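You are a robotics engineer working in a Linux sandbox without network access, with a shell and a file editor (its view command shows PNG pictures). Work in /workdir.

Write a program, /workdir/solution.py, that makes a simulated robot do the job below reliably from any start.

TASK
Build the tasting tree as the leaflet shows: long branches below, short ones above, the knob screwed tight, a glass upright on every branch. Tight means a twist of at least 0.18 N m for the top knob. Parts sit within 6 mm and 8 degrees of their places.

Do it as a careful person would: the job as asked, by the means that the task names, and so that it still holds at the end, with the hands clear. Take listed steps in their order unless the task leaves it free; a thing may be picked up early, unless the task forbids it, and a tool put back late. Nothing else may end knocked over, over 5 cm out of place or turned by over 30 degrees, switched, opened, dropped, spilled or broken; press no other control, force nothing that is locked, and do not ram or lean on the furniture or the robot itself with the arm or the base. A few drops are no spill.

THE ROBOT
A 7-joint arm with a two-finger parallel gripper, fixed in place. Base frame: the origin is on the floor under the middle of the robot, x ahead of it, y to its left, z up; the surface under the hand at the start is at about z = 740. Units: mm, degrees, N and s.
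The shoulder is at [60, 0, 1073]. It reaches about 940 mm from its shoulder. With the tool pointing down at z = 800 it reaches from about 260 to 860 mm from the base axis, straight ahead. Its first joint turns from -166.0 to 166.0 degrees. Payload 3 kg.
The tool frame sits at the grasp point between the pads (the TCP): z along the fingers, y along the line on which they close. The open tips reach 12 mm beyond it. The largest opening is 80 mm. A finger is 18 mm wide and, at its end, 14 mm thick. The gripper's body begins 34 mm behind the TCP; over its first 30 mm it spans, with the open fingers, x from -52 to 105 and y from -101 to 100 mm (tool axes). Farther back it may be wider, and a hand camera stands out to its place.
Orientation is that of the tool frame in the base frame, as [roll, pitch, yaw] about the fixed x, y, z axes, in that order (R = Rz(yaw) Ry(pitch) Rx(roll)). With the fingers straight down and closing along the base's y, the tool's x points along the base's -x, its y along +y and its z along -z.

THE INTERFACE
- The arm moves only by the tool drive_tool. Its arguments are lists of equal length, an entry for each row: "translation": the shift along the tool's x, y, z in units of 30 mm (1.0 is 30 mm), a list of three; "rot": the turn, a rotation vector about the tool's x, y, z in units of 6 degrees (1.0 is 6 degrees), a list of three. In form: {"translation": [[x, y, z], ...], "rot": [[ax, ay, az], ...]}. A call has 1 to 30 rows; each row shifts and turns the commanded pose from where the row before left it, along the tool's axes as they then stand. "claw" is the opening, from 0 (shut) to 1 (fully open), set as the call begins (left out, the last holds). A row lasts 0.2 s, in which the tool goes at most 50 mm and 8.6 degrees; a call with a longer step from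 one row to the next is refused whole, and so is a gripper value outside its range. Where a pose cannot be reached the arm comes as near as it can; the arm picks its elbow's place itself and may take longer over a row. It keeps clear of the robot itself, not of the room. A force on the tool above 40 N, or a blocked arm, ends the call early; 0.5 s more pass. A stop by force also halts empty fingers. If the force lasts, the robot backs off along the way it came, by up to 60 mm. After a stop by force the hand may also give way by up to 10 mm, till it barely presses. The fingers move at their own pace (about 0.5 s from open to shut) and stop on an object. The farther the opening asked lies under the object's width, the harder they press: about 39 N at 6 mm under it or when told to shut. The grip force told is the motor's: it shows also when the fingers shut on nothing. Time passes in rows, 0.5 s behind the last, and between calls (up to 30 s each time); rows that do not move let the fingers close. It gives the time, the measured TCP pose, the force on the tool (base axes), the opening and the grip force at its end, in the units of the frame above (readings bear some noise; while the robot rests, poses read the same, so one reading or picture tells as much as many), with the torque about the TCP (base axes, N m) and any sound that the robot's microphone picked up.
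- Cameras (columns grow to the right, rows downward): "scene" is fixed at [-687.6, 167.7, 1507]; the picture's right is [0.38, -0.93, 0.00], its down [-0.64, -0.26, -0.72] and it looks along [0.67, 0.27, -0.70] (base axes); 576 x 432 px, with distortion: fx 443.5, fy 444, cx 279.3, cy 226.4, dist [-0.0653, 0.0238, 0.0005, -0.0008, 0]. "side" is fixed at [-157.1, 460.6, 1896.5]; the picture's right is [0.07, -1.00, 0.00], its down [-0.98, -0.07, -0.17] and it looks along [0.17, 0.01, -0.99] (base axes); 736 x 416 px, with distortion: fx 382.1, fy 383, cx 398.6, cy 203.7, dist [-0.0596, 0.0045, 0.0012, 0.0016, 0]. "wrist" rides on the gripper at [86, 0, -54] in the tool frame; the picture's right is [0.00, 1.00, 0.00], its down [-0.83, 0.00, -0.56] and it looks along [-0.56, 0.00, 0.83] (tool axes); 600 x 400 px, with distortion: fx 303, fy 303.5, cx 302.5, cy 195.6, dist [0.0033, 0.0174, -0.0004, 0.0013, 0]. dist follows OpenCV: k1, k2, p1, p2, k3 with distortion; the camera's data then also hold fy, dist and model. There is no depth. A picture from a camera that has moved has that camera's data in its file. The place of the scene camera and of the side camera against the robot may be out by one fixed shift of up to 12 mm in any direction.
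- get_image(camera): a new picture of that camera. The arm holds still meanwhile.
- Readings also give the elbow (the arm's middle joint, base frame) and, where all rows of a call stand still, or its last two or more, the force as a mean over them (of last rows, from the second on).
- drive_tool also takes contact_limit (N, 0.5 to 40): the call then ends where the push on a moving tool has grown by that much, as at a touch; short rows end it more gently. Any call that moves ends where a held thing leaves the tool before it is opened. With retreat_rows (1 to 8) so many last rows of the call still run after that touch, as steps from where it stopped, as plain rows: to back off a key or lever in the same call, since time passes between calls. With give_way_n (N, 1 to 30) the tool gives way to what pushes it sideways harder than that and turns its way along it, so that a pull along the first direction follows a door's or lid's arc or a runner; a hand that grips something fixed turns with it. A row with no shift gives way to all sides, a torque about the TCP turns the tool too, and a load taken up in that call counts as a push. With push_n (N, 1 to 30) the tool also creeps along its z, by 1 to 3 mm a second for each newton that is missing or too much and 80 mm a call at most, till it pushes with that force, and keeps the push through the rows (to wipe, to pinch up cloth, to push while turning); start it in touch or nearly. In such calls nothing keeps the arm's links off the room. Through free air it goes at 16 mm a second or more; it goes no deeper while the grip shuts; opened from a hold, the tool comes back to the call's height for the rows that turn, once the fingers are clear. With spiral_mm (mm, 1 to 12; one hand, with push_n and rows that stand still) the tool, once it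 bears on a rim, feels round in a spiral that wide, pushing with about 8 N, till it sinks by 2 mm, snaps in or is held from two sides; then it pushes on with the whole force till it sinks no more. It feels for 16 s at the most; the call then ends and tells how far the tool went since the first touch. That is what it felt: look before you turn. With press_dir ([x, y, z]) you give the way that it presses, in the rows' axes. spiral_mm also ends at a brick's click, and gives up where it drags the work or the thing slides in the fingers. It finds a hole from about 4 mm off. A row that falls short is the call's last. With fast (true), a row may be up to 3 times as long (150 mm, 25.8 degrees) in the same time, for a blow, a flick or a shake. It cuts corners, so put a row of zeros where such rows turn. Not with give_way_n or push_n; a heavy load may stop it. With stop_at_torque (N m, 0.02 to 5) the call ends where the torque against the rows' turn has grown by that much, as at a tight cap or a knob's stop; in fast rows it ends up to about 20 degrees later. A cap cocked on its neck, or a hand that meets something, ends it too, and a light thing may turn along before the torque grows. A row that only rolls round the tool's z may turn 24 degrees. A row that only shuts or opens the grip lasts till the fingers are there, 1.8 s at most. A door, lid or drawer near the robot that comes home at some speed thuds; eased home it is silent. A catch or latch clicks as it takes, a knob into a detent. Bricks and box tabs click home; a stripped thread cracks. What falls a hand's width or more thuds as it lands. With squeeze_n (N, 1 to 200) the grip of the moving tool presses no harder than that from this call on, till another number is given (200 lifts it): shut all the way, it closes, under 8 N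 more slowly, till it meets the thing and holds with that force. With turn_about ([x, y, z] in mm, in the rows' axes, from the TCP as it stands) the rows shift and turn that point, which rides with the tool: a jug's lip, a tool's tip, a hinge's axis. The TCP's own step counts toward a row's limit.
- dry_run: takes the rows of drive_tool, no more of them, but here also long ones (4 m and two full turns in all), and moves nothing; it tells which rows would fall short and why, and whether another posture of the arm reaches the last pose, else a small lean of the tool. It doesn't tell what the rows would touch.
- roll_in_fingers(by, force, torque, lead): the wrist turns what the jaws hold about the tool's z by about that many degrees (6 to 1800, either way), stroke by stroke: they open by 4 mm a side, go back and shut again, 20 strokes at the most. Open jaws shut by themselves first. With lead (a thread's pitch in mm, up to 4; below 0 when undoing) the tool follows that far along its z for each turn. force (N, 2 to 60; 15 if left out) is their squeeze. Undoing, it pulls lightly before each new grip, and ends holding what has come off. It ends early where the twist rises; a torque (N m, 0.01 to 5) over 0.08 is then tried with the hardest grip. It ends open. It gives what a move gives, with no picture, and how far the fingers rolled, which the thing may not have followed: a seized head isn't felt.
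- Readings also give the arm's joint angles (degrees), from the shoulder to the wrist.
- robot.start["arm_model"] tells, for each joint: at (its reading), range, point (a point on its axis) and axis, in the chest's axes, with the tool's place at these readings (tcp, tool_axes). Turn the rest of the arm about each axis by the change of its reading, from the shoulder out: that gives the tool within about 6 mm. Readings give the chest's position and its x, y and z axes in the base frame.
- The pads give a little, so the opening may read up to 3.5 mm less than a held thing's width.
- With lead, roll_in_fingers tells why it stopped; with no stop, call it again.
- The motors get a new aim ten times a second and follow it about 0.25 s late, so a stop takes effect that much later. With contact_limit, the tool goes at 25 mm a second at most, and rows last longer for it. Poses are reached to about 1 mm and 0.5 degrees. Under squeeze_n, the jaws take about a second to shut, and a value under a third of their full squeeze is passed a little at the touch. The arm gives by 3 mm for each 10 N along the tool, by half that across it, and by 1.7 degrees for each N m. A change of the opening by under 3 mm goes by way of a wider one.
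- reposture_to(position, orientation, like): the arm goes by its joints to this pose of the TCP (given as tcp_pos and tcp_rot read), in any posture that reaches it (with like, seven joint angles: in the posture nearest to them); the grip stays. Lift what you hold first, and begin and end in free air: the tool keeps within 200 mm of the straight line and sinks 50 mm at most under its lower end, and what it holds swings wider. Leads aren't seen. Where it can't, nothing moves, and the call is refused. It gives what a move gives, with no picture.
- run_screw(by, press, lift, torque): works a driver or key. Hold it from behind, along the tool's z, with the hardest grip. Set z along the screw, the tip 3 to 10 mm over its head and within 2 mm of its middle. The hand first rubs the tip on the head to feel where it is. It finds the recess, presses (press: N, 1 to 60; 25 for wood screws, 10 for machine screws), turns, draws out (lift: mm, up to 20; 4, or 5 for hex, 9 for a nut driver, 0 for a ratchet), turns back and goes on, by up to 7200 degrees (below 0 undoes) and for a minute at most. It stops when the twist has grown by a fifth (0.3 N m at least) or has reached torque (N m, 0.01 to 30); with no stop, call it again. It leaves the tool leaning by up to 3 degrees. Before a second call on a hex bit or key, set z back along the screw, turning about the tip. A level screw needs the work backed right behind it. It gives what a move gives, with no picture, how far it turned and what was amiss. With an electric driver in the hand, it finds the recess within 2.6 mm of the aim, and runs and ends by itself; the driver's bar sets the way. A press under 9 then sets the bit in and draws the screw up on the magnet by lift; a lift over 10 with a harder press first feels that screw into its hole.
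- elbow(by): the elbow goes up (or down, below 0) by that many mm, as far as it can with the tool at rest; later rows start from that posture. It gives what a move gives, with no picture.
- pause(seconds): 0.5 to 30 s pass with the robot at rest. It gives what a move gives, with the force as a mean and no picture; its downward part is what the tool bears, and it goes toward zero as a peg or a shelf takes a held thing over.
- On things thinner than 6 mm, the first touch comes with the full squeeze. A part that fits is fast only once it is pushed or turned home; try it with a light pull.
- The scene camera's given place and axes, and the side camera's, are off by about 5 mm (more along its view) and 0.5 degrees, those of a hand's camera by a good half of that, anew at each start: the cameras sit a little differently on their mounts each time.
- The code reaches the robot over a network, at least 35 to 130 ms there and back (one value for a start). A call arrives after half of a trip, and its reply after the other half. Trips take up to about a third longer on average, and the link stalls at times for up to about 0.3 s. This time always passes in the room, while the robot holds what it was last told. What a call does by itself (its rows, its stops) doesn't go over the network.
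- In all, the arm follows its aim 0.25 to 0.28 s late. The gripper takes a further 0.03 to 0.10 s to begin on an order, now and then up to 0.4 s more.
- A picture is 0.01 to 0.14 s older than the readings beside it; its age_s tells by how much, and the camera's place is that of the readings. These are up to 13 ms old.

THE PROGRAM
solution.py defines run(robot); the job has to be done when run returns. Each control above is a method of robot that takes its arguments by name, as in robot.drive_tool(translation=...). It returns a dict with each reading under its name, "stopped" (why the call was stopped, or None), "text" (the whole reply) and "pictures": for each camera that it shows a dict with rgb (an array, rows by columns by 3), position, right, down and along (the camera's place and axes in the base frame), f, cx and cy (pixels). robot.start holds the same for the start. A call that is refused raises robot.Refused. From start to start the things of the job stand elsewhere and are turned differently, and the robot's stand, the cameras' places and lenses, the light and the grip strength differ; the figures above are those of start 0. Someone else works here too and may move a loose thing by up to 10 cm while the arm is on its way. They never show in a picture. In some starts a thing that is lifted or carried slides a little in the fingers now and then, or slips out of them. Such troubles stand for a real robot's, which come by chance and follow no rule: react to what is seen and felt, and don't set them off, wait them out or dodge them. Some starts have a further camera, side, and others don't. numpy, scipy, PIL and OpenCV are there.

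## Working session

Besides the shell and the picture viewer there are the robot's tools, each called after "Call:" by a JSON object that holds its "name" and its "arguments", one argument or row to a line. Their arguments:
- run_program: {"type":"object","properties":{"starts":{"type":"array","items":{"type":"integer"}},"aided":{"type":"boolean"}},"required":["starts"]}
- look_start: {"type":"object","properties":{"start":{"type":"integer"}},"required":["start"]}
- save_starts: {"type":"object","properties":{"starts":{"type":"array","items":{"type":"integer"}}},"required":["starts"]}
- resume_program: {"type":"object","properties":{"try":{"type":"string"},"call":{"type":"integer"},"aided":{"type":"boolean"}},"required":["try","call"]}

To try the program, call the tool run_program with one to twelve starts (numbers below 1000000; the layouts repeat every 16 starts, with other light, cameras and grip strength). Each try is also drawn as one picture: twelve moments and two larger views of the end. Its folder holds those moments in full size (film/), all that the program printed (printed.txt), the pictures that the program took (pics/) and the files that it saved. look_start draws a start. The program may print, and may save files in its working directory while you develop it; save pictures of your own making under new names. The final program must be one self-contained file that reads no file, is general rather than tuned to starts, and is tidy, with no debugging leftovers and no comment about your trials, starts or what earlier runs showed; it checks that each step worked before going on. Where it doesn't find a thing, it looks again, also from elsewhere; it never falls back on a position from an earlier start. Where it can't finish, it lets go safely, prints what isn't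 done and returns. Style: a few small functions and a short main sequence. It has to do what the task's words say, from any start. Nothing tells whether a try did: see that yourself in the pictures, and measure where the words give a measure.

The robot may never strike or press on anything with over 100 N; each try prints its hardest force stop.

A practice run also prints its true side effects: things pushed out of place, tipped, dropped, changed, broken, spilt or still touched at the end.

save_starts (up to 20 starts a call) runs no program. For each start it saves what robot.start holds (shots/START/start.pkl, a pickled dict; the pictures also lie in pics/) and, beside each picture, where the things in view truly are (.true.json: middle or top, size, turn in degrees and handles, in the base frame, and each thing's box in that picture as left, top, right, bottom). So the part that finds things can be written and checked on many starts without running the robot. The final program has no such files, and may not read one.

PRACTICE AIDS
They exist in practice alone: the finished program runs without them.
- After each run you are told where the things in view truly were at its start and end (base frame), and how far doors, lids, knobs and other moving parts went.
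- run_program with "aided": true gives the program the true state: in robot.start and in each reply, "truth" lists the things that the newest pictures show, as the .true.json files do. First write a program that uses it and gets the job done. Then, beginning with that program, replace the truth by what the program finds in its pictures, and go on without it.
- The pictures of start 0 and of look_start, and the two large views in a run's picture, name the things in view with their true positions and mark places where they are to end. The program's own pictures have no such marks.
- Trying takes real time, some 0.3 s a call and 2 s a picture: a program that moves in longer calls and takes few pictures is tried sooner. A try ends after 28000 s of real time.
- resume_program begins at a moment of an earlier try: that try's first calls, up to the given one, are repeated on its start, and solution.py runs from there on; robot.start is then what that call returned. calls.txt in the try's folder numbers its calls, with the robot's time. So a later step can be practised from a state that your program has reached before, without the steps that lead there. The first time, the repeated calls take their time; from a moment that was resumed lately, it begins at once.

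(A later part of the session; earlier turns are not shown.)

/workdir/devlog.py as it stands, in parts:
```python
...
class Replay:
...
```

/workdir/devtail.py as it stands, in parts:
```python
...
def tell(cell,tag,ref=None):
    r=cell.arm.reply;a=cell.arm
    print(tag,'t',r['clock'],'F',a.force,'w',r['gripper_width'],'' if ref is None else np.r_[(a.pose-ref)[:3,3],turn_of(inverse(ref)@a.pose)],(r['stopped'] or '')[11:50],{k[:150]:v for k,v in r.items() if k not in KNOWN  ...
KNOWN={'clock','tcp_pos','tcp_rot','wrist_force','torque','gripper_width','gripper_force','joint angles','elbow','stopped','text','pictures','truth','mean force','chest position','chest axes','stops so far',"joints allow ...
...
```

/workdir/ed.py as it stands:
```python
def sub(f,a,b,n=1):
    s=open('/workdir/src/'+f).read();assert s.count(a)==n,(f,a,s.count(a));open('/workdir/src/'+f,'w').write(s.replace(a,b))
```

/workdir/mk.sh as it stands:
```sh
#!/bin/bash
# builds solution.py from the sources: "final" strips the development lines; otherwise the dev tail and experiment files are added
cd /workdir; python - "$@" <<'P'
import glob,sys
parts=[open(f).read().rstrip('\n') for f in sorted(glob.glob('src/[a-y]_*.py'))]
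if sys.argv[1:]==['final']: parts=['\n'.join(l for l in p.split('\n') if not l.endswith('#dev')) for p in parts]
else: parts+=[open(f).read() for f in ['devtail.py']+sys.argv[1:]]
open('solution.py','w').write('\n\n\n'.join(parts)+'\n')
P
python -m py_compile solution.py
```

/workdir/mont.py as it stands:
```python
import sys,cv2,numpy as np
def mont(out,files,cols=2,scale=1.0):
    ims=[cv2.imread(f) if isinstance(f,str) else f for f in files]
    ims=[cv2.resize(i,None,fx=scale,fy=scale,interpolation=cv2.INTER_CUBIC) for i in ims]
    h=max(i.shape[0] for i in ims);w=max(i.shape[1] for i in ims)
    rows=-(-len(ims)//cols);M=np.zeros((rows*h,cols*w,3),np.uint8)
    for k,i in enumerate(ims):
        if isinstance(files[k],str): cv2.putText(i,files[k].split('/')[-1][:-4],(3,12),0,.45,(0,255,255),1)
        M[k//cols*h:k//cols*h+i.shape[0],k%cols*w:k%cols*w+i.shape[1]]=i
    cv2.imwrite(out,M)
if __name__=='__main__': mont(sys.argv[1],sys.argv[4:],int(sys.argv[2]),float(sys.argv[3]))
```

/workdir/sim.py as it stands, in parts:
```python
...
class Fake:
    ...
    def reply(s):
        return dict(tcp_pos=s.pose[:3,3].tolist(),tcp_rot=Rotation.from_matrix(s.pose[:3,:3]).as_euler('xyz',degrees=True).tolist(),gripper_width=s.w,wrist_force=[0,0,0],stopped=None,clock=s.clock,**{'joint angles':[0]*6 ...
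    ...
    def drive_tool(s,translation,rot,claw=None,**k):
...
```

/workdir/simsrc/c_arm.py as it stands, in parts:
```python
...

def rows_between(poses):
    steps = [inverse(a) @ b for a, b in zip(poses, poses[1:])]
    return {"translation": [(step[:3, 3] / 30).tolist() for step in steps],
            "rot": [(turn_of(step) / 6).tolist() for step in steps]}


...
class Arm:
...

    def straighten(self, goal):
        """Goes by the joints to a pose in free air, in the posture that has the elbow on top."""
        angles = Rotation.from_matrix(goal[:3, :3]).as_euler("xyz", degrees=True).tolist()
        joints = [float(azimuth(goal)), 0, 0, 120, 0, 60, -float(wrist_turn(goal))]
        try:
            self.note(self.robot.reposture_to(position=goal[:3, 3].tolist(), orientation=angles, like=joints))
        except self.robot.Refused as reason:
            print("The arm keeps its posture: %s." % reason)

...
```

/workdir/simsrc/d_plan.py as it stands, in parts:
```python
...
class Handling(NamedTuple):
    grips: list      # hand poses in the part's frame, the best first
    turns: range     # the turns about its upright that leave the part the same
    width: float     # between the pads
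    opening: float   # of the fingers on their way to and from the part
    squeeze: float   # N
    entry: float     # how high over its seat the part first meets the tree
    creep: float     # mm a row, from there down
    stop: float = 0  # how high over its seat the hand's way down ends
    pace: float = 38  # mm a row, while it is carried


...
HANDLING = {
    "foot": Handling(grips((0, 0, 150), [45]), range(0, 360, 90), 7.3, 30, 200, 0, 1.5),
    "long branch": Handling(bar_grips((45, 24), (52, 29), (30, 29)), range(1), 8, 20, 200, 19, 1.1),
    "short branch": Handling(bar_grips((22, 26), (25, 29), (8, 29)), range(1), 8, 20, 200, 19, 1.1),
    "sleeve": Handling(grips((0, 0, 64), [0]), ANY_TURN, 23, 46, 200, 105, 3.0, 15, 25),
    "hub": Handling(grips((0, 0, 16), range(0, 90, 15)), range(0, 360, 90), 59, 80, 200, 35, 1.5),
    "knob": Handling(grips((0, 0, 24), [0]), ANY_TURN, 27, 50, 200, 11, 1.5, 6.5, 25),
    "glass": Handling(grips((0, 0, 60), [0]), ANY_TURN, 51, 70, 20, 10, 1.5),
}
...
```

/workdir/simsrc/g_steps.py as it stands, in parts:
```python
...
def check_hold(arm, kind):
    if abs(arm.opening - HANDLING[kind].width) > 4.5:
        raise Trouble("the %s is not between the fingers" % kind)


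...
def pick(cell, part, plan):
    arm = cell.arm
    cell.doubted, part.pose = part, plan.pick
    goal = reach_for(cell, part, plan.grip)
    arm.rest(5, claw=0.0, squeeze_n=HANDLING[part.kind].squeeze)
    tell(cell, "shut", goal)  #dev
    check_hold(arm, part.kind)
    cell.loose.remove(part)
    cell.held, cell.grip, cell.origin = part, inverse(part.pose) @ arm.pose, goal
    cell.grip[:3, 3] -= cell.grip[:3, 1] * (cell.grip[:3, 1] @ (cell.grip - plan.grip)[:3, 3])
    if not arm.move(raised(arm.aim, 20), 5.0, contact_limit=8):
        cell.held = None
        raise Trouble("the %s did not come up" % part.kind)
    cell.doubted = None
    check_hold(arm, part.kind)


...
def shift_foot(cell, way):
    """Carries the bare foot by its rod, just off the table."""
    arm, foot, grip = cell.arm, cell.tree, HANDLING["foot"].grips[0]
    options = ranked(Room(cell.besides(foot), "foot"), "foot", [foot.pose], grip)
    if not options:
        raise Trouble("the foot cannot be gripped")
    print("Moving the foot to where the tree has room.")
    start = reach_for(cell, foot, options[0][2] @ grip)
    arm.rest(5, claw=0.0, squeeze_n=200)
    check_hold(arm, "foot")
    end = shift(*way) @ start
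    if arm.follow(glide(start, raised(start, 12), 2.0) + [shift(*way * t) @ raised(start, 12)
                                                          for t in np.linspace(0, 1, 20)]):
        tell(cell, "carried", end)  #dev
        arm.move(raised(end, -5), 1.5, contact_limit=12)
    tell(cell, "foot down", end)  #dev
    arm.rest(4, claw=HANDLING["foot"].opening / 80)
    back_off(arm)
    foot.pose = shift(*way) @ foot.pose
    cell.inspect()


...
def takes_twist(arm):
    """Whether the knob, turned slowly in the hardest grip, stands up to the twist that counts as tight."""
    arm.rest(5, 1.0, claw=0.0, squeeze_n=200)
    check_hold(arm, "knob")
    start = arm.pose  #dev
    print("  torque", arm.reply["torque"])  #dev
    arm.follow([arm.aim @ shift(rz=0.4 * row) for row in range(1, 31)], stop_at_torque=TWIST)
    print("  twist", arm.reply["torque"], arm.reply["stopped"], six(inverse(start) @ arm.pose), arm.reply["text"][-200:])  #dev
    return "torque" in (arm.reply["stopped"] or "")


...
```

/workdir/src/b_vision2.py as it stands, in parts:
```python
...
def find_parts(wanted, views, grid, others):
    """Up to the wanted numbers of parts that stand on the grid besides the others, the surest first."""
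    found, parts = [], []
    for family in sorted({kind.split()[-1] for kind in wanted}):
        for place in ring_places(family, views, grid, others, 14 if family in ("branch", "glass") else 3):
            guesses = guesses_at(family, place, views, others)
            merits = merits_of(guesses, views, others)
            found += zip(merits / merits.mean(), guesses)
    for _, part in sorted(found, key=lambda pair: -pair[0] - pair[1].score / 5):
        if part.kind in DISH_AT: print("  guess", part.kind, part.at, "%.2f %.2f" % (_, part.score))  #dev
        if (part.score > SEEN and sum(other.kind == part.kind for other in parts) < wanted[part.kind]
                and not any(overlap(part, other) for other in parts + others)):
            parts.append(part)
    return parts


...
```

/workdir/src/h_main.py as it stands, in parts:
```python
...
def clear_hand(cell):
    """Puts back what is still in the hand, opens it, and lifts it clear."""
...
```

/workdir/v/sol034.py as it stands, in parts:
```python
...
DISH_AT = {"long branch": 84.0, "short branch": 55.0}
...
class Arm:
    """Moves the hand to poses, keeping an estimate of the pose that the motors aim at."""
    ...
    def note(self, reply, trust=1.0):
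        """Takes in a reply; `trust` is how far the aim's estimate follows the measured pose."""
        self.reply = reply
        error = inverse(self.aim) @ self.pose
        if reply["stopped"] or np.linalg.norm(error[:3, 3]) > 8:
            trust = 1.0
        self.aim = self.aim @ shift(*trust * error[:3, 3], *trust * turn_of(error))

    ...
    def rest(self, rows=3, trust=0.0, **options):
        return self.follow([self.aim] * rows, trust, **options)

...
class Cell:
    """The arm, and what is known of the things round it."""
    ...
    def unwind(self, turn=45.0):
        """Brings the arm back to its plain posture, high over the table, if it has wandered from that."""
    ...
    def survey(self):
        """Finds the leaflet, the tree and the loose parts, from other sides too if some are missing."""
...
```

```bash
cd /workdir; cat > x_sq.py <<'E'
def run(robot):
    arm=Arm(robot)
    for sq in (200,100,45,30,20):
        arm.rest(6,claw=1.0)
        t=arm.reply['clock']
        for k in (1,):
            r=robot.drive_tool(translation=[[0,0,0.01],[0,0,-0.01]],rot=[[0,0,0]]*2,claw=0.0,squeeze_n=sq)
            print(sq,round(r['clock']-t,2),r['gripper_width'],r['gripper_force'])
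        arm.note(r);arm.rest(6,claw=1.0);t=arm.reply['clock']
        arm.rest(1,claw=0.0,squeeze_n=sq);r=arm.reply;print('   ',sq,round(r['clock']-t,2),r['gripper_width'],r['gripper_force'])
E
./mk.sh x_sq.py
cat > e4.py <<'E'
"first sweep of recorded runs, with the present vision"
import sys,os,glob;sys.path.insert(0,'/workdir')
exec(open('/workdir/lib.py').read())
import builtins
def print(*a): pass
def trace(*a): pass
class Done(BaseException): pass
_f=find_parts
def find_parts(*a):
    P=_f(*a);raise Done(P,a[0])
for d in sys.argv[1:]:
    try: c=Cell(devlog.Replay(d));clear_hand(c);c.unwind();c.survey()
    except Done as e:
        P,w=e.args;builtins.print(d,len(P),dict(w-collections.Counter(p.kind for p in P)),'min score %.2f'%min(p.score for p in P),flush=True)
    except (devlog.End,Trouble) as e: builtins.print(d,e)
E
nohup python e4.py runs/02[5-9]_* runs/03[024]_* > v/e4.txt 2>&1 &
```

```text
(no output)
```

Call:
{"name": "run_program", "arguments": {
  "starts": [46]
}}

```text
start 46: the program ran to its end; ended at 44 s after 20 calls; force stops 0; side effects: none; picture: runs/035_start46/film.png
truly, at the start (base frame, mm): tree foot middle [139.0, 527.0, 827.0], turned -18.0 degrees; trunk sleeve middle [121.0, 348.0, 775.0], turned -62.0 degrees; upper hub middle [57.0, 377.0, 752.0], turned -83.0 degrees; long branch middle [-163.0, 339.0, 755.0], turned -162.0 degrees; tasting glass middle [274.0, 681.0, 774.0], turned -63.0 degrees; long branch middle [-151.0, 457.0, 755.0], turned -109.0 degrees; tasting glass middle [662.0, 360.0, 774.0], turned 0.0 degrees; long branch middle [-89.0, 722.0, 755.0], turned -24.0 degrees; tasting glass middle [426.0, 543.0, 774.0], turned 128.0 degrees; long branch middle [-209.0, 608.0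, 755.0], turned 166.0 degrees; tasting glass middle [457.0, 406.0, 774.0], turned 30.0 degrees; short branch middle [-40.0, 365.0, 755.0], turned 12.0 degrees; tasting glass middle [244.0, 376.0, 774.0], turned -134.0 degrees; short branch middle [-39.0, 454.0, 755.0], turned 165.0 degrees; tasting glass middle [546.0, 488.0, 774.0], turned 179.0 degrees; short branch middle [-14.0, 601.0, 755.0], turned 98.0 degrees
truly, at the end (base frame, mm): tree foot middle [139.0, 527.0, 827.0], turned -18.0 degrees; trunk sleeve middle [121.0, 348.0, 775.0], turned -62.0 degrees; upper hub middle [57.0, 377.0, 752.0], turned -83.0 degrees; long branch middle [-163.0, 339.0, 755.0], turned -162.0 degrees; tasting glass middle [274.0, 681.0, 774.0], turned -63.0 degrees; long branch middle [-151.0, 457.0, 755.0], turned -109.0 degrees; tasting glass middle [662.0, 360.0, 774.0], turned 0.0 degrees; long branch middle [-89.0, 722.0, 755.0], turned -24.0 degrees; tasting glass middle [426.0, 543.0, 774.0], turned 128.0 degrees; long branch middle [-209.0, 608.0, 755.0], turned 166.0 degrees; tasting glass middle [457.0, 406.0, 774.0], turned 30.0 degrees; short branch middle [-40.0, 365.0, 755.0], turned 12.0 degrees; tasting glass middle [244.0, 376.0, 774.0], turned -134.0 degrees; short branch middle [-39.0, 454.0, 755.0], turned 165.0 degrees; tasting glass middle [546.0, 488.0, 774.0], turned 179.0 degrees; short branch middle [-14.0, 601.0, 755.0], turned 98.0 degrees
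200 1.4 0.0 33.0
    200 1.2 0.0 22.7
100 1.4 0.0 33.3
    100 1.2 0.1 33.4
45 1.4 0.1 33.8
    45 1.2 0.0 24.5
30 3.0 0.0 27.8
    30 3.0 0.0 19.9
20 4.6 0.0 0.0
    20 4.4 0.1 34.1
```

```bash
cd /workdir; python - <<'E'
from ed import sub
sub('c_arm.py','''    def straighten(self, goal):
''','''    def shut(self, squeeze=FULL_SQUEEZE, trust=0.0):
        """Closes the fingers gently, and only then presses hard."""
        for force in sorted({GENTLE_SQUEEZE, squeeze}):
            self.rest(4, trust, claw=0.0, squeeze_n=force)

    def straighten(self, goal):
''')
sub('c_arm.py','''def rows_between(poses):''','''GENTLE_SQUEEZE, FULL_SQUEEZE = 20, 200


def rows_between(poses):''')
sub('g_steps.py','''    arm.rest(5, claw=0.0, squeeze_n=HANDLING[part.kind].squeeze)
''','''    arm.shut(GENTLE_SQUEEZE if part.kind == "glass" else FULL_SQUEEZE)
''')
sub('g_steps.py','''    arm.rest(5, claw=0.0, squeeze_n=200)
    check_hold(arm, "foot")''','''    arm.shut()
    check_hold(arm, "foot")''')
sub('g_steps.py','''    arm.rest(5, 1.0, claw=0.0, squeeze_n=200)
''','''    arm.shut(trust=1.0)
''')
sub('g_steps.py','''    arm.rest(5, claw=0.0, squeeze_n=200)
    check_hold(arm, "knob")''','''    arm.shut()
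    check_hold(arm, "knob")''')
sub('d_plan.py','''    squeeze: float   # N
''','')
import re
s=open('src/d_plan.py').read()
for a,b in (('7.3, 30, 200, 0','7.3, 30, 0'),('8, 20, 200, 19','8, 20, 19'),('23, 46, 200, 105','23, 46, 105'),('59, 80, 200, 35','59, 80, 35'),('27, 50, 200, 11','27, 50, 11'),('51, 70, 20, 10','51, 70, 10')):
    assert a in s; s=s.replace(a,b)
open('src/d_plan.py','w').write(s)
sub('b_vision2.py','''        if part.kind in DISH_AT: print("  guess", part.kind, part.at, "%.2f %.2f" % (_, part.score))  #dev
''','')
E
sed -i "s/'w',r\['gripper_width'\],/'w',r['gripper_width'],'g',r['gripper_force'],/" devtail.py; grep -n "squeeze" src/*.py; ./mk.sh; cat v/e4.txt
```

```text
src/c_arm.py:112:    def shut(self, squeeze=FULL_SQUEEZE, trust=0.0):
src/c_arm.py:114:        for force in sorted({GENTLE_SQUEEZE, squeeze}):
src/c_arm.py:115:            self.rest(4, trust, claw=0.0, squeeze_n=force)
runs/025_start20 diverged at 3: drive_tool instead of get_image
Traceback (most recent call last):
  File "/workdir/e4.py", line 12, in <module>
    try: c=Cell(devlog.Replay(d));clear_hand(c);c.unwind();c.survey()
                ~~~~~~~~~~~~~^^^
  File "/workdir/devlog.py", line 23, in __init__
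    s.log=load(d);s.start=s.log[0][2];s.n=0
          ~~~~^^^
  File "/workdir/devlog.py", line 15, in load
    with open(d+'/log.pkl','rb') as f:
         ~~~~^^^^^^^^^^^^^^^^^^^
FileNotFoundError: [Errno 2] No such file or directory: 'runs/026_start4/log.pkl'
```

Call:
{"name": "run_program", "arguments": {
  "starts": [24,28,41,19]
}}

```text
start 24: the program ran to its end; ended at 1336 s after 536 calls; force stops 0; side effects: none; picture: runs/036_start24/film.png
truly, at the start (base frame, mm): tree foot middle [150.0, 553.0, 827.0], turned 0.0 degrees; trunk sleeve middle [309.0, 364.0, 775.0], turned 170.0 degrees; upper hub middle [151.0, 707.0, 752.0], turned -63.0 degrees; long branch middle [-128.0, 362.0, 755.0], turned 19.0 degrees; tasting glass middle [162.0, 425.0, 774.0], turned 154.0 degrees; long branch middle [-256.0, 493.0, 755.0], turned -160.0 degrees; tasting glass middle [293.0, 602.0, 774.0], turned 143.0 degrees; long branch middle [-215.0, 741.0, 755.0], turned -173.0 degrees; tasting glass middle [397.0, 716.0, 774.0], turned -68.0 degrees; long branch middle [-295.0, 630.0, 755.0], turned 75.0 degrees; tasting glass middle [314.0, 450.0, 774.0], turned -114.0 degrees; short branch middle [66.0, 391.0, 755.0], turned 118.0 degrees; tasting glass middle [476.0, 370.0, 774.0], turned 100.0 degrees; short branch middle [57.0, 693.0, 755.0], turned -105.0 degrees; tasting glass middle [468.0, 508.0, 774.0], turned -45.0 degrees; short branch middle [-115.0, 497.0, 755.0], turned -70.0 degrees
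truly, at the end (base frame, mm): tree foot middle [150.0, 553.0, 827.0], turned 0.0 degrees; trunk sleeve middle [151.0, 552.0, 844.0], turned -160.0 degrees; upper hub middle [150.0, 553.0, 891.0], turned -45.0 degrees; long branch middle [77.0, 553.0, 804.0], turned -180.0 degrees; tasting glass middle [151.0, 446.0, 826.0], turned 125.0 degrees; long branch middle [150.0, 479.0, 804.0], turned -90.0 degrees; tasting glass middle [46.0, 552.0, 826.0], turned -82.0 degrees; long branch middle [224.0, 553.0, 804.0], turned 0.0 degrees; tasting glass middle [149.0, 660.0, 826.0], turned 82.0 degrees; long branch middle [150.0, 626.0, 804.0], turned 90.0 degrees; tasting glass middle [257.0, 555.0, 826.0], turned -53.0 degrees; short branch middle [192.0, 594.0, 899.0], turned 45.0 degrees; tasting glass middle [205.0, 499.0, 921.0], turned 129.0 degrees; short branch middle [109.0, 594.0, 899.0], turned 135.0 degrees; tasting glass middle [97.0, 606.0, 921.0], turned -14.0 degrees; short branch middle [109.0, 511.0, 899.0], turned -135.0 degrees
 t 1210.5 real 1365
  refit glass #116 [-0.02 -0.05  0.    0.    0.    0.  ] 0.81/128
shut t 1223.7 F [-0.12  0.17 -0.01] w 51.0 g 17.8 [ 1.03 -0.54  1.27  0.2   0.1  -0.  ]  
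  inhand glass #117 [ 0.14 -0.18  0.75  0.06 -0.26  0.  ] 0.63/106
  refit foot #118 [-0.01 -0.62  0.    0.    0.    0.11] 0.62/1738
  inhand glass #119 [-0.7   0.14  0.24  0.11  0.27 -0.  ] 0.72/106
  tree under the hand 0.61/965
pushed t 1242.7 F [ 0.6 -0.1  0.8] w 51.0 g 17.0 [-0.23  0.53  1.05 -0.13  0.27  0.3 ] row 13: the force on the tool changed b 
  refit glass #120 [ 0.15 -0.34  0.6  -0.12  1.08 -0.  ] 0.79/100
CK p17_493 call 493 t 1247.0 real 1409
  refit glass #121 [-0.41 -1.56  0.    0.    0.    0.  ] 0.80/128
shut t 1259.7 F [-0.06  0.1   0.06] w 50.1 g 17.2 [ 1.07 -0.01 -1.33  0.2   0.1  -0.1 ]  
  inhand glass #122 [ 0.26 -0.08  0.52  0.15  0.   -0.  ] 0.68/108
  refit foot #123 [ 0.1  -0.14  0.    0.    0.    0.02] 0.63/1355
  inhand glass #124 [ 0.66  0.11 -0.24  0.09 -0.19  0.  ] 0.75/108
  tree under the hand 0.57/1048
pushed t 1278.8 F [ 0.  -0.4  0.3] w 50.1 g 17.2 [ 0.23  0.29 -0.12  0.39 -0.11  0.44] row 13: the force on the tool changed b 
  refit glass #125 [ 0.54  0.26 -0.49  0.06  1.22  0.  ] 0.75/100
CK p18_511 call 511 t 1283.1 real 1450
  refit glass #126 [ 0.17 -0.8   0.    0.    0.    0.  ] 0.79/129
shut t 1296.5 F [-0.06  0.05 -0.01] w 50.5 g 17.0 [ 0.55  0.59 -0.63  0.1  -0.1  -0.2 ]  
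  inhand glass #127 [ 1.    0.29  0.45  0.24 -0.3   0.  ] 0.71/97
  refit foot #128 [ 0.04 -0.1   0.    0.    0.    0.1 ] 0.64/967
  inhand glass #129 [-0.6  -0.    0.14 -0.    0.3  -0.  ] 0.70/105
  tree under the hand 0.52/1052
pushed t 1315.1 F [0.5 0.5 1.4] w 50.5 g 16.8 [-0.33  0.12  1.2  -0.19  0.07 -0.01] row 12: the force on the tool changed b 
  refit glass #130 [ 0.17 -0.24 -0.14 -0.15  1.03 -0.  ] 0.62/100
  refit foot #131 [-0.02  0.02  0.    0.    0.    0.12] 0.60/7816
  refit glass #132 [ 0.85  1.17 -0.3  -0.03  1.16  0.  ] 0.78/236
  refit glass #133 [ 2.35  0.66 -0.46  0.08  1.45  0.  ] 0.80/244
  refit glass #134 [ 0.52  0.02 -0.21  0.07  0.11 -0.  ] 0.78/210
  refit glass #135 [ 1.64  0.76 -0.09  0.04  0.06  0.  ] 0.79/230
  refit glass #136 [-1.01 -0.17  0.92  0.11  1.51 -0.  ] 0.74/364
  refit glass #137 [-0.84 -0.22  1.61 -0.1   1.5   0.  ] 0.74/324
  refit glass #138 [ 0.28  0.96  0.24  0.16  1.46 -0.  ] 0.77/374
  refit glass #139 [-1.09 -0.27  0.22 -0.3   1.79 -0.  ] 0.75/306
The tree is built, with the knob tight and a glass on every branch.

start 28: the program ran to its end; ended at 1375 s after 550 calls; force stops 0; side effects: none; picture: runs/036_start28/film.png
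truly, at the start (base frame, mm): tree foot middle [50.0, 553.0, 827.0], turned 0.0 degrees; trunk sleeve middle [-164.0, 316.0, 775.0], turned -145.0 degrees; upper hub middle [93.0, 684.0, 752.0], turned 73.0 degrees; long branch middle [-341.0, 413.0, 755.0], turned -82.0 degrees; tasting glass middle [46.0, 350.0, 774.0], turned -38.0 degrees; long branch middle [-333.0, 687.0, 755.0], turned -175.0 degrees; tasting glass middle [500.0, 446.0, 774.0], turned 172.0 degrees; long branch middle [-30.0, 434.0, 755.0], turned 179.0 degrees; tasting glass middle [285.0, 370.0, 774.0], turned -163.0 degrees; long branch middle [-317.0, 568.0, 755.0], turned -166.0 degrees; tasting glass middle [487.0, 355.0, 774.0], turned 136.0 degrees; short branch middle [-89.0, 653.0, 755.0], turned -81.0 degrees; tasting glass middle [362.0, 618.0, 774.0], turned 118.0 degrees; short branch middle [-244.0, 472.0, 755.0], turned -171.0 degrees; tasting glass middle [347.0, 531.0, 774.0], turned -137.0 degrees; short branch middle [-112.0, 543.0, 755.0], turned -171.0 degrees
truly, at the end (base frame, mm): tree foot middle [50.0, 553.0, 827.0], turned 0.0 degrees; trunk sleeve middle [51.0, 553.0, 844.0], turned -130.0 degrees; upper hub middle [50.0, 553.0, 891.0], turned -46.0 degrees; long branch middle [-23.0, 553.0, 806.0], turned 180.0 degrees; tasting glass middle [49.0, 660.0, 826.0], turned -159.0 degrees; long branch middle [50.0, 626.0, 804.0], turned 90.0 degrees; tasting glass middle [106.0, 607.0, 921.0], turned -144.0 degrees; long branch middle [124.0, 553.0, 804.0], turned 0.0 degrees; tasting glass middle [104.0, 498.0, 921.0], turned -134.0 degrees; long branch middle [50.0, 480.0, 804.0], turned -90.0 degrees; tasting glass middle [-5.0, 499.0, 921.0], turned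 -164.0 degrees; short branch middle [91.0, 511.0, 899.0], turned -46.0 degrees; tasting glass middle [-4.0, 608.0, 921.0], turned 147.0 degrees; short branch middle [8.0, 512.0, 899.0], turned -136.0 degrees; tasting glass middle [-57.0, 554.0, 827.0], turned -74.0 degrees; short branch middle [9.0, 596.0, 899.0], turned 134.0 degrees
6_491 call 491 t 1245.8 real 1330
  refit glass #109 [-0.52 -1.11  0.    0.    0.    0.  ] 0.80/128
shut t 1259.2 F [-0.02  0.03  0.15] w 49.2 g 19.4 [ 0.14 -0.66 -0.16 -0.1   0.2  -0.1 ]  
  inhand glass #110 [ 0.86 -0.12  0.21 -0.1  -0.53 -0.  ] 0.71/104
  refit foot #111 [ 0.7  -0.51  0.    0.    0.   -0.2 ] 0.65/916
  inhand glass #112 [-0.51  0.28 -0.65  0.07  0.   -0.  ] 0.72/103
  tree under the hand 0.64/949
pushed t 1278.0 F [ 0.2 -0.2  1.6] w 49.3 g 19.6 [0.31 0.19 0.29 0.13 0.08 0.02] row 12: the force on the tool changed b 
  refit glass #113 [ 0.56 -0.19  0.21  0.06  0.82 -0.  ] 0.75/100
CK p17_508 call 508 t 1282.5 real 1370
  refit glass #114 [-0.25 -0.93  0.    0.    0.    0.  ] 0.79/128
shut t 1296.5 F [-0.13  0.11  0.17] w 51.2 g 19.0 [ 0.72 -0.37  0.94  0.1  -0.1   0.1 ]  
  inhand glass #115 [ 0.86  0.73  0.17  0.47 -0.46  0.  ] 0.62/109
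  refit foot #116 [ 0.29 -1.06  0.    0.    0.   -0.33] 0.64/1269
  inhand glass #117 [-0.31 -0.45  0.23 -0.17  0.26 -0.  ] 0.68/110
  tree under the hand 0.56/1048
pushed t 1315.7 F [0.  0.4 0.8] w 51.2 g 19.2 [ 0.64  0.26  0.32 -0.1   0.07  0.02] row 12: the force on the tool changed b 
  refit glass #118 [ 1.08 -0.58 -0.55 -0.04  1.33 -0.  ] 0.60/100
CK p18_525 call 525 t 1320.1 real 1414
  refit glass #119 [-0.24 -0.37  0.    0.    0.    0.  ] 0.78/128
shut t 1333.4 F [ 0.   -0.03  0.12] w 50.9 g 19.9 [-0.05  0.93 -0.46 -0.2  -0.1   0.1 ]  
  inhand glass #120 [ 0.99  0.71 -0.26  0.39 -0.47 -0.  ] 0.71/109
  refit foot #121 [ 0.35 -0.09  0.    0.    0.   -0.13] 0.57/1478
  inhand glass #122 [-0.84 -0.26  0.07  0.01  0.3  -0.  ] 0.74/110
  tree under the hand 0.58/1034
pushed t 1353.2 F [0.3 0.  0.7] w 50.8 g 19.5 [0.34 0.56 1.31 0.27 0.13 0.04] row 11: the force on the tool changed b 
  refit glass #123 [-0.03 -0.52  0.63 -0.02  0.57 -0.  ] 0.72/100
  refit foot #124 [-0.   -0.09  0.    0.    0.   -0.03] 0.62/7923
  refit glass #125 [ 0.48  0.14  0.1  -0.05  0.56  0.  ] 0.74/222
  refit glass #126 [ 0.93  1.34 -1.36  0.03  0.73  0.  ] 0.76/260
  refit glass #127 [ 2.27  0.07 -1.7   0.05  1.35  0.  ] 0.74/173
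  refit glass #128 [ 1.79  0.6   0.52 -0.   -0.44 -0.  ] 0.80/276
  refit glass #129 [ 0.63 -0.22 -0.61 -0.04  1.66 -0.  ] 0.74/346
  refit glass #130 [-0.    0.18  0.36  0.02  0.99 -0.  ] 0.73/330
  refit glass #131 [-0.6   0.22  1.14  0.12  1.38  0.  ] 0.80/363
  refit glass #132 [-0.59  0.04  0.27 -0.13  1.59 -0.  ] 0.76/329
The tree is built, with the knob tight and a glass on every branch.

start 41: the program ran to its end; ended at 2527 s after 878 calls; force stops 0; side effects: none; picture: runs/036_start41/film.png
truly, at the start (base frame, mm): tree foot middle [241.0, 567.0, 827.0], turned 72.0 degrees; trunk sleeve middle [83.0, 346.0, 775.0], turned -79.0 degrees; upper hub middle [62.0, 615.0, 752.0], turned 78.0 degrees; long branch middle [-230.0, 314.0, 755.0], turned 26.0 degrees; tasting glass middle [442.0, 371.0, 774.0], turned 0.0 degrees; long branch middle [-118.0, 401.0, 755.0], turned 84.0 degrees; tasting glass middle [376.0, 290.0, 774.0], turned 138.0 degrees; long branch middle [-247.0, 471.0, 755.0], turned 29.0 degrees; tasting glass middle [518.0, 379.0, 774.0], turned -10.0 degrees; long branch middle [-199.0, 594.0, 755.0], turned -82.0 degrees; tasting glass middle [615.0, 589.0, 774.0], turned 105.0 degrees; short branch middle [238.0, 360.0, 755.0], turned -49.0 degrees; tasting glass middle [484.0, 632.0, 774.0], turned -8.0 degrees; short branch middle [-15.0, 332.0, 755.0], turned 115.0 degrees; tasting glass middle [421.0, 489.0, 774.0], turned -66.0 degrees; short branch middle [-71.0, 712.0, 755.0], turned 8.0 degrees
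truly, at the end (base frame, mm): tree foot middle [241.0, 567.0, 827.0], turned 72.0 degrees; trunk sleeve middle [241.0, 566.0, 844.0], turned -97.0 degrees; upper hub middle [241.0, 567.0, 891.0], turned 113.0 degrees; long branch middle [264.0, 637.0, 805.0], turned 72.0 degrees; tasting glass middle [442.0, 371.0, 774.0], turned 0.0 degrees; long branch middle [311.0, 545.0, 806.0], turned -18.0 degrees; tasting glass middle [376.0, 290.0, 774.0], turned 138.0 degrees; long branch middle [171.0, 590.0, 810.0], turned 162.0 degrees; tasting glass middle [518.0, 379.0, 774.0], turned -10.0 degrees; long branch middle [219.0, 497.0, 805.0], turned -108.0 degrees; tasting glass middle [615.0, 589.0, 774.0], turned 105.0 degrees; short branch middle [238.0, 360.0, 755.0], turned -49.0 degrees; tasting glass middle [484.0, 632.0, 774.0], turned -8.0 degrees; short branch middle [-15.0, 332.0, 755.0], turned 115.0 degrees; tasting glass middle [421.0, 489.0, 774.0], turned -66.0 degrees; short branch middle [-71.0, 712.0, 755.0], turned 8.0 degrees
-11.68  46.29  26.69] 0.05/258
  fallen knob #101 [-27.71 -14.59 -39.57   5.8   17.49 -36.4 ] 0.09/289
['s', 's', 's', 's', 'g', 'g', 'g', 'g', 'g', 'g', 'g', 'g']
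CK p6_688 call 688 t 1935.8 real 1996
Setback: found no knob that can be brought to the tree.
  refit foot #102 [-0.11 -0.71  0.    0.    0.    0.  ] 0.65/4759
  refit foot #103 [ 0.04  0.85  0.    0.    0.   -0.01] 0.64/4552
  refit knob #104 [-4.53  1.59 -0.12  0.05  0.44  0.  ] 0.02/286
  fallen knob #105 [-25.06  -8.84 -38.71   3.42  32.43 -11.71] 0.08/250
  fallen knob #106 [-16.84 -14.8  -38.38   1.53   4.34 -38.78] 0.04/204
  fell short 0 0 [163.8, -76.7, -58.1, 173.8, -55.6, 82.7, 31.8]
  unwind [146.  -8. -45. 122.  -6.  64.   4.] 2096.9 [ 98.  -5.   2. 122.   0.  64.  -0.] 2099.1
  fallen knob #107 [-22.91 -14.75 -42.55   3.53  14.59 -27.02] 0.10/268
  fallen knob #108 [-17.3  -10.86 -48.95   0.57   3.74 -17.27] 0.11/199
  fallen knob #109 [-16.26 -12.37 -49.61  -0.55  15.84   3.98] 0.06/272
  fallen knob #110 [-11.46 -10.89 -50.97   6.71  10.88 -63.11] 0.06/229
['s', 's', 's', 's', 'g', 'g', 'g', 'g', 'g', 'g', 'g', 'g']
CK p6_781 call 781 t 2230.2 real 2267
Setback: found no knob that can be brought to the tree.
  unwind [ 90. -11. -56. 122. -10.  64. -37.] 2246.4 [ 32.  -5.   0. 122.   0.  64. -45.] 2248.9
  refit foot #111 [-0.16 -1.12  0.    0.    0.    0.03] 0.65/4728
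  refit foot #112 [0.21 1.07 0.   0.   0.   0.01] 0.64/4551
  refit knob #113 [-4.03  1.97  0.26  0.05 -0.73 -0.  ] 0.03/288
  fallen knob #114 [-21.33 -13.75 -38.53   5.33   6.41 -79.29] 0.13/232
  fell short 0 0 [129.7, -39.6, -15.2, 171.3, -14.9, 55.3, -12.6]
  fell short -77 -77 [129.5, -39.7, -15.2, 171.4, -14.7, 55.1, -12.2]
  fallen knob #115 [ -14.36  -14.07  -36.1     5.94    2.6  -132.62] 0.12/283
  fell short 0 0 [151.5, -75.5, -56.0, 173.7, -52.3, 85.9, 17.9]
  unwind [142.  -8. -40. 123.  -6.  63.   4.] 2383.1 [ 98.  -6.   2. 122.   0.  63.  -0.] 2385.2
  fallen knob #116 [  19.92   26.29  -41.87   27.37   21.21 -101.74] 0.08/266
  fallen knob #117 [-18.39 -10.34 -46.59  -0.     2.77   0.12] 0.12/187
  fallen knob #118 [-34.75 -11.2  -31.5    3.43  36.27 -10.45] 0.04/297
  fallen knob #119 [-27.68 -18.48 -33.87  -3.27  20.57  17.84] 0.04/272
['s', 's', 's', 's', 'g', 'g', 'g', 'g', 'g', 'g', 'g', 'g']
CK p6_875 call 875 t 2516.4 real 2530
Setback: found no knob that can be brought to the tree.
Not done: 1 x knob not in place; 4 x short branch not in place; 8 x glass not in place; the knob is not tight.

start 19: the program ran to its end; ended at 1361 s after 540 calls; force stops 0; side effects: none; picture: runs/036_start19/film.png
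truly, at the start (base frame, mm): tree foot middle [139.0, 613.0, 827.0], turned 161.0 degrees; trunk sleeve middle [217.0, 762.0, 775.0], turned 44.0 degrees; upper hub middle [-12.0, 512.0, 752.0], turned -7.0 degrees; long branch middle [-330.0, 419.0, 755.0], turned 174.0 degrees; tasting glass middle [282.0, 568.0, 774.0], turned 83.0 degrees; long branch middle [-259.0, 529.0, 755.0], turned 177.0 degrees; tasting glass middle [287.0, 482.0, 774.0], turned 1.0 degrees; long branch middle [-228.0, 600.0, 755.0], turned 176.0 degrees; tasting glass middle [382.0, 404.0, 774.0], turned 80.0 degrees; long branch middle [-198.0, 725.0, 755.0], turned -150.0 degrees; tasting glass middle [504.0, 492.0, 774.0], turned 169.0 degrees; short branch middle [-42.0, 420.0, 755.0], turned -6.0 degrees; tasting glass middle [359.0, 768.0, 774.0], turned 179.0 degrees; short branch middle [-86.0, 615.0, 755.0], turned 180.0 degrees; tasting glass middle [375.0, 551.0, 774.0], turned 13.0 degrees; short branch middle [154.0, 430.0, 755.0], turned 17.0 degrees
truly, at the end (base frame, mm): tree foot middle [141.0, 628.0, 827.0], turned 161.0 degrees; trunk sleeve middle [140.0, 628.0, 844.0], turned 94.0 degrees; upper hub middle [141.0, 628.0, 891.0], turned 26.0 degrees; long branch middle [71.0, 651.0, 804.0], turned 161.0 degrees; tasting glass middle [174.0, 559.0, 921.0], turned 179.0 degrees; long branch middle [164.0, 697.0, 804.0], turned 71.0 degrees; tasting glass middle [243.0, 593.0, 826.0], turned -18.0 degrees; long branch middle [210.0, 604.0, 804.0], turned -19.0 degrees; tasting glass middle [107.0, 695.0, 921.0], turned 107.0 degrees; long branch middle [117.0, 558.0, 804.0], turned -109.0 degrees; tasting glass middle [71.0, 593.0, 921.0], turned -150.0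 degrees; short branch middle [88.0, 602.0, 899.0], turned -154.0 degrees; tasting glass middle [175.0, 729.0, 826.0], turned -3.0 degrees; short branch middle [194.0, 654.0, 899.0], turned 26.0 degrees; tasting glass middle [106.0, 527.0, 826.0], turned -21.0 degrees; short branch middle [115.0, 681.0, 899.0], turned 116.0 degrees
.0 g 17.3 [-0.68  0.43 -0.52  0.1   0.    0.1 ]  
  inhand glass #119 [ 0.54 -0.64  0.18 -0.25 -0.28  0.  ] 0.70/110
  refit foot #120 [ 0.01  1.13  0.    0.    0.   -0.1 ] 0.67/857
  inhand glass #121 [-0.31 -0.06  0.27 -0.2   0.2   0.  ] 0.70/110
  tree under the hand 0.66/934
pushed t 1262.8 F [0.4 0.4 0.8] w 51.0 g 17.3 [ 0.93  0.18  2.43 -0.19 -0.1   0.17] row 11: the force on the tool changed b 
pushed t 1264.2 F [-1.   1.2  1.2] w 51.0 g 17.0 [ 0.73  0.58  1.93 -0.19 -0.1   0.17] row 5: the force on the tool changed by 
  refit glass #122 [ 0.59 -0.48  0.88  0.06  0.58 -0.  ] 0.66/100
CK p17_495 call 495 t 1268.6 real 1416
  refit glass #123 [ 0.03 -1.03  0.    0.    0.    0.  ] 0.79/128
shut t 1282.1 F [ 0.02 -0.13  0.01] w 50.6 g 17.1 [-2.01  0.26  0.98  0.1   0.    0.  ]  
  inhand glass #124 [ 0.21 -0.28  0.35 -0.25 -0.23 -0.  ] 0.66/108
  refit foot #125 [ 0.17 -0.03  0.    0.    0.    0.  ] 0.63/1454
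  inhand glass #126 [-0.8  -0.06 -0.36  0.01  0.31  0.  ] 0.75/111
  tree under the hand 0.59/1018
pushed t 1301.6 F [ 0.  -0.1  1.3] w 50.2 g 16.6 [-1.    0.13  0.41  0.09 -0.25 -0.05] row 13: the force on the tool changed b 
  refit glass #127 [ 1.87 -0.63 -0.18 -0.07  1.43  0.  ] 0.68/100
CK p18_513 call 513 t 1306.0 real 1458
  refit glass #128 [ 0.82 -1.54  0.    0.    0.    0.  ] 0.75/129
shut t 1319.0 F [ 0.07 -0.04 -0.03] w 51.1 g 16.4 [-0.04  0.02  0.18  0.1  -0.1   0.  ]  
  inhand glass #129 [ 0.5   0.18  1.48 -0.06 -0.76 -0.02] 0.70/116
  refit foot #130 [-0.63  0.65  0.    0.    0.   -0.38] 0.51/1150
  inhand glass #131 [ 0.23  0.46 -0.54  0.32  0.05  0.11] 0.72/113
  tree under the hand 0.59/1117
pushed t 1340.4 F [0.5 0.7 1. ] w 51.1 g 17.2 [ 0.72  0.58  0.94  0.25  0.06 -0.06] row 13: the force on the tool changed b 
  refit glass #132 [ 2.57 -0.95 -0.29 -0.1   1.59 -0.  ] 0.64/100
  refit foot #133 [-0.03 -0.01  0.    0.    0.    0.05] 0.61/7891
  refit glass #134 [ 2.06  0.04  0.16 -0.06  0.9  -0.  ] 0.75/230
  refit glass #135 [ 1.14  0.02 -0.33 -0.03  0.58  0.  ] 0.81/253
  refit glass #136 [-0.21  0.09 -0.84  0.04  0.55  0.  ] 0.77/184
  refit glass #137 [ 1.33 -0.35 -0.42  0.    0.3   0.  ] 0.80/259
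  refit glass #138 [ 2.02 -0.62 -0.18  0.11  2.07 -0.  ] 0.81/349
  refit glass #139 [-1.15 -0.2   2.14 -0.03  1.14 -0.  ] 0.74/382
  refit glass #140 [ 1.59 -0.08  0.25 -0.03  1.71 -0.  ] 0.79/339
  refit glass #141 [-0.51 -0.41  2.35 -0.19  0.51  0.  ] 0.79/367
The tree is built, with the knob tight and a glass on every branch.
```

```bash
cd /workdir; head -110 runs/036_start41/printed.txt | grep -v "^  kinds\|tree under" | cut -c1-210
```

```text
  calibrate foot #0 [-4.37 -1.4   0.42  0.    0.   -1.35] 0.70/1563
  refit long branch #1 [-0.22 -0.19  0.23  0.   -0.3  -3.62] -0.00/868
  refit long branch #2 [-2.06 -2.86  0.67 -0.07  0.13 -4.66] 0.01/826
  refit long branch #3 [-0.33 -0.17  0.38  0.   -0.39  3.69] 0.00/852
  refit long branch #4 [ 2.46 -2.75  0.25  0.01  0.23 -0.08] -0.02/820
['s', 'l', 'l', 'l', 's', 'l', 's', 's', 'k', 's', 'h', 'g', 'g', 'g', 'g', 'g', 'g', 'g', 'g']
Moving a long branch to a free spot.
  refit long branch #5 [0.35 0.35 0.   0.   0.   0.44] 0.77/145
shut t 63.1 F [ 0.24 -0.04  0.18] w 7.9 g 24.8 [-0.36 -1.18 -0.42 -0.12  0.1  -0.16]  
set down t 82.7 F [ 0.4 -0.1  0.3] w 7.9 g 25.3 [ 0.74 -1.42 -0.   -0.04  0.1   0.21] row 7: the force on the tool changed by 
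  refit long branch #6 [ 1.75  0.58  0.    0.    0.   -0.1 ] 0.84/164
CK p0_35 call 35 t 87.3 real 108
  refit long branch #7 [ 0.27  0.15  0.    0.    0.   -0.18] 0.81/245
shut t 111.8 F [-0.15 -0.26  0.33] w 7.7 g 20.0 [-0.44  0.06 -0.02 -0.02  0.3  -0.13]  
  inhand long branch #8 [0.01 0.11 0.57 0.16 0.36 0.07] 0.71/189
  refit foot #9 [-0.18 -0.07  0.    0.    0.    0.42] 0.76/410
  inhand long branch #10 [ 0.29 -0.62 -0.04  0.02 -0.31  0.13] 0.69/189
pushed t 130.9 F [0.  0.1 0.6] w 7.7 g 19.6 [-0.34  0.41 18.5  -0.11  0.65 -0.02] row 7: the force on the tool changed by 
pushed t 135.3 F [-1.   0.6 -0.6] w 7.7 g 20.4 [-0.14  0.21  1.8   0.15  0.25 -0.22] row 20: the force on the tool changed b 
  inhand long branch #11 [-0.79  0.22  0.22  0.48  1.09 -0.16] 0.64/186
  refit long branch #12 [-0.33  0.68  1.15 -0.09 -0.14  0.09] 0.67/246
CK p1_57 call 57 t 140.0 real 165
  refit long branch #13 [-4.35  1.72  0.    0.    0.   -2.99] 0.81/260
shut t 154.9 F [-0.22 -0.2   0.08] w 8.0 g 25.4 [ 0.09  0.36 -0.12 -0.31  0.   -0.03]  
  inhand long branch #14 [-1.26  0.38 -0.7  -0.15 -0.03 -0.04] 0.66/183
  refit foot #15 [0.25 0.31 0.   0.   0.   0.13] 0.72/577
  inhand long branch #16 [ 0.8   0.11  1.1  -0.03  0.08 -0.11] 0.68/189
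pushed t 173.4 F [ 0.3  0.1 -1. ] w 8.0 g 24.8 [ 0.34  0.42 18.06  0.11  0.65 -0.11] row 8: the force on the tool changed by 
pushed t 177.3 F [0.5 0.3 0.5] w 8.0 g 24.2 [ 0.64  0.52  1.86  0.11  0.65 -0.11] row 17: the force on the tool changed b 
  inhand long branch #17 [-0.21  0.24  0.25 -0.07  0.08 -0.15] 0.69/189
  refit long branch #18 [-0.02  0.33  1.1   0.06  0.78 -0.16] 0.71/227
CK p2_77 call 77 t 182.1 real 220
  refit long branch #19 [-0.76 -1.28  0.    0.    0.    0.43] 0.78/261
shut t 198.2 F [ 0.24 -0.21 -0.09] w 7.9 g 20.2 [-0.04 -0.19  0.48  0.2  -0.1   0.01]  
  inhand long branch #20 [ 0.1   0.9   1.01  0.47  0.31 -0.04] 0.67/189
  refit foot #21 [-0.29 -0.3   0.    0.    0.    0.6 ] 0.67/589
  inhand long branch #22 [-0.06  0.33 -0.56 -0.02 -0.22 -0.82] 0.66/187
pushed t 218.1 F [-1.  -0.4 -0.5] w 7.9 g 20.4 [-0.02 -0.92 18.68 -0.27  0.62 -0.14] row 8: the force on the tool changed by 
pushed t 223.1 F [0.6 0.2 1.2] w 7.9 g 20.2 [ 0.88  2.28  0.08 -0.27 -2.28 -0.15]  
  inhand long branch #23 [-3.31 -0.59 21.19 -0.13 22.    0.36] 0.70/174
  inhand long branch #24 [ 0.18 -0.52 -3.12  0.02 -1.77  0.37] 0.76/170
  refit foot #25 [ 0.5  -0.21  0.    0.    0.   -0.03] 0.73/793
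Setback: the long branch has moved too far in the fingers.
set down t 241.1 F [-0.2  0.5  0.1] w 7.9 g 20.1 [ 0.06  0.21 18.58 -0.12  0.   -0.09] row 16: the force on the tool changed b 
  refit foot #26 [-0.09 -0.77  0.    0.    0.   -0.01] 0.72/3274
  refit foot #27 [ 0.14  0.84  0.    0.    0.   -0.01] 0.72/3201
  refit long branch #28 [-1.3  -2.61  0.29 -0.12 -0.8  -4.73] 0.01/820
  refit long branch #29 [ 1.45  0.38  0.27  0.06 -1.38  3.55] -0.01/862
['l', 's', 'l', 's', 's', 's', 'k', 's', 'h', 'g', 'g', 'g', 'g', 'g', 'g', 'g', 'g']
CK p2_121 call 121 t 278.3 real 348
  refit long branch #30 [-0.19  1.02  0.    0.    0.    0.98] 0.78/259
shut t 308.6 F [0.03 0.08 0.01] w 7.9 g 22.2 [-0.65  0.26 -0.12  0.09 -0.1  -0.08]  
  inhand long branch #31 [-0.57  0.13  0.42  0.27  0.32 -0.02] 0.67/189
  refit foot #32 [-0.11 -0.63  0.    0.    0.    0.69] 0.68/597
  inhand long branch #33 [ 0.55 -0.11  0.22  0.06 -0.3   0.18] 0.67/189
pushed t 328.9 F [ 0.3 -0.1 -0.6] w 7.9 g 21.7 [-0.19  0.   18.41  0.01  0.28 -0.18] row 7: the force on the tool changed by 
pushed t 333.8 F [-0.4 -0.3 -0.7] w 7.9 g 21.8 [-0.29 -0.1   0.51  0.02  0.08 -0.08] row 22: the force on the tool changed b 
  inhand long branch #34 [-0.54 -0.2   1.7   0.05  1.62 -0.11] 0.69/186
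  refit long branch #35 [-0.14  0.01  1.31  0.06  0.72 -0.03] 0.68/246
CK p3_141 call 141 t 338.6 real 410
  refit long branch #36 [0.26 0.56 0.   0.   0.   0.49] 0.85/262
shut t 354.6 F [-0.14  0.07  0.07] w 7.8 g 19.3 [-0.21 -0.88  0.68 -0.12 -0.1  -0.1 ]  
  inhand long branch #37 [-0.92  0.24  0.04  0.04  0.29  0.14] 0.69/188
  refit foot #38 [ 0.1  -0.01  0.    0.    0.    0.12] 0.68/823
  inhand long branch #39 [ 0.59  0.62 -0.02 -0.31 -0.34 -0.55] 0.67/188
pushed t 380.5 F [-0.4  0.3  0. ] w 7.8 g 20.0 [ 0.41 -0.34 17.85 -0.04  0.54  0.22] row 8: the force on the tool changed by 
pushed t 384.4 F [ 0.5  0.1 -0.5] w 7.8 g 20.0 [-0.69 -0.64  3.95 -0.03 -0.06  0.32] row 17: the force on the tool changed b 
pushed t 385.9 F [0.  0.3 0.2] w 7.8 g 19.8 [-0.59 -0.44  4.25  0.47  0.65  0.31] row 5: the force on the tool changed by 
  inhand long branch #40 [-1.98 -1.45  1.52  0.12  2.44  0.61] 0.62/184
  refit long branch #41 [-1.42  0.07  0.94 -0.02  0.75  0.34] 0.67/246
CK p4_166 call 166 t 390.6 real 481
  refit sleeve #42 [ 1.17 -0.67  0.    0.    0.    0.  ] 0.62/105
shut t 410.0 F [-0.08 -0.12  0.06] w 23.2 g 31.9 [ 0.45  0.33 -0.82  0.    0.1  -0.1 ]  
  inhand sleeve #43 [0.16 0.09 0.14 0.03 0.21 0.  ] 0.61/77
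  refit foot #44 [-0.21 -0.03  0.    0.    0.    0.3 ] 0.67/1109
  inhand sleeve #45 [ 0.12 -0.33  0.29 -0.05 -0.06 -0.  ] 0.59/76
pushed t 430.2 F [ 0.4  0.8 -1.2] w 23.1 g 31.4 [-0.04  0.34 10.13  0.12 -0.34  0.45]  
  refit sleeve #46 [-1.5   0.24 -0.71 -0.03  0.55 -0.  ] 0.63/82
CK p5_186 call 186 t 434.6 real 531
  refit hub #47 [ 1.25  0.15  0.    0.    0.   -0.22] 0.82/195
shut t 446.9 F [ 0.   -0.16  0.07] w 58.6 g 31.6 [-0.07 -0.36 -1.02 -0.06  0.1  -0.17]  
  inhand hub #48 [ 0.32  0.42 -0.17  0.17 -0.34  0.02] 0.81/152
  refit foot #49 [-0.07 -0.51  0.    0.    0.   -0.11] 0.66/1151
  inhand hub #50 [-0.58 -0.25  0.66 -0.49  0.28 -0.18] 0.79/151
pushed t 462.0 F [-1.   0.6 -2.6] w 58.6 g 32.3 [-0.05 -0.23 22.    0.18 -0.11 -0.06] row 14: the force on the tool changed b 
pushed t 466.3 F [-0.1  0.1 -0.7] w 58.6 g 31.3 [-0.35 -0.23  0.7   0.18 -0.01 -0.06] row 19: the force on the tool changed b 
  refit hub #51 [-0.25 -0.04  0.19  0.12  0.11  0.22] 0.78/177
CK p6_205 call 205 t 470.7 real 567
  refit knob #52 [ 0.29 -0.23  0.    0.    0.    0.  ] 0.72/70
shut t 483.2 F [ 0.02 -0.03 -0.09] w 27.1 g 31.4 [-1.31  0.02 -0.52  0.18  0.    0.1 ]  
  inhand knob #53 [ 1.42 -0.03 -0.41  0.33  0.66 -0.07] 0.53/61
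  refit foot #54 [-0.2  -0.27  0.    0.    0.   -0.  ] 0.73/1101
  inhand knob #55 [  9.49   0.51   8.17  -0.09 -37.5    0.33] 0.50/40
pushed t 499.7 F [ 1.4 -1.1  0.5] w 27.1 g 31.2 [ 1.24 -0.27 11.46 -0.09  0.16 -0.23] row 5: the force on the tool changed by 
pushed t 501.1 F [ 0.9 -0.5  0.3] w 27.1 g 31.2 [ 1.74 -0.77 10.26 -0.09  0.16 -0.23] row 5: the force on the tool changed by 
spiral t 514.1 F [ 0.5  -1.34  3.63] w 27.1 g 31.1 [ -0.66 -12.87   5.86  -0.12   0.56  -0.04]  {'the tool went since the first touch': [-2.6, -11.9, -4.1]}
```

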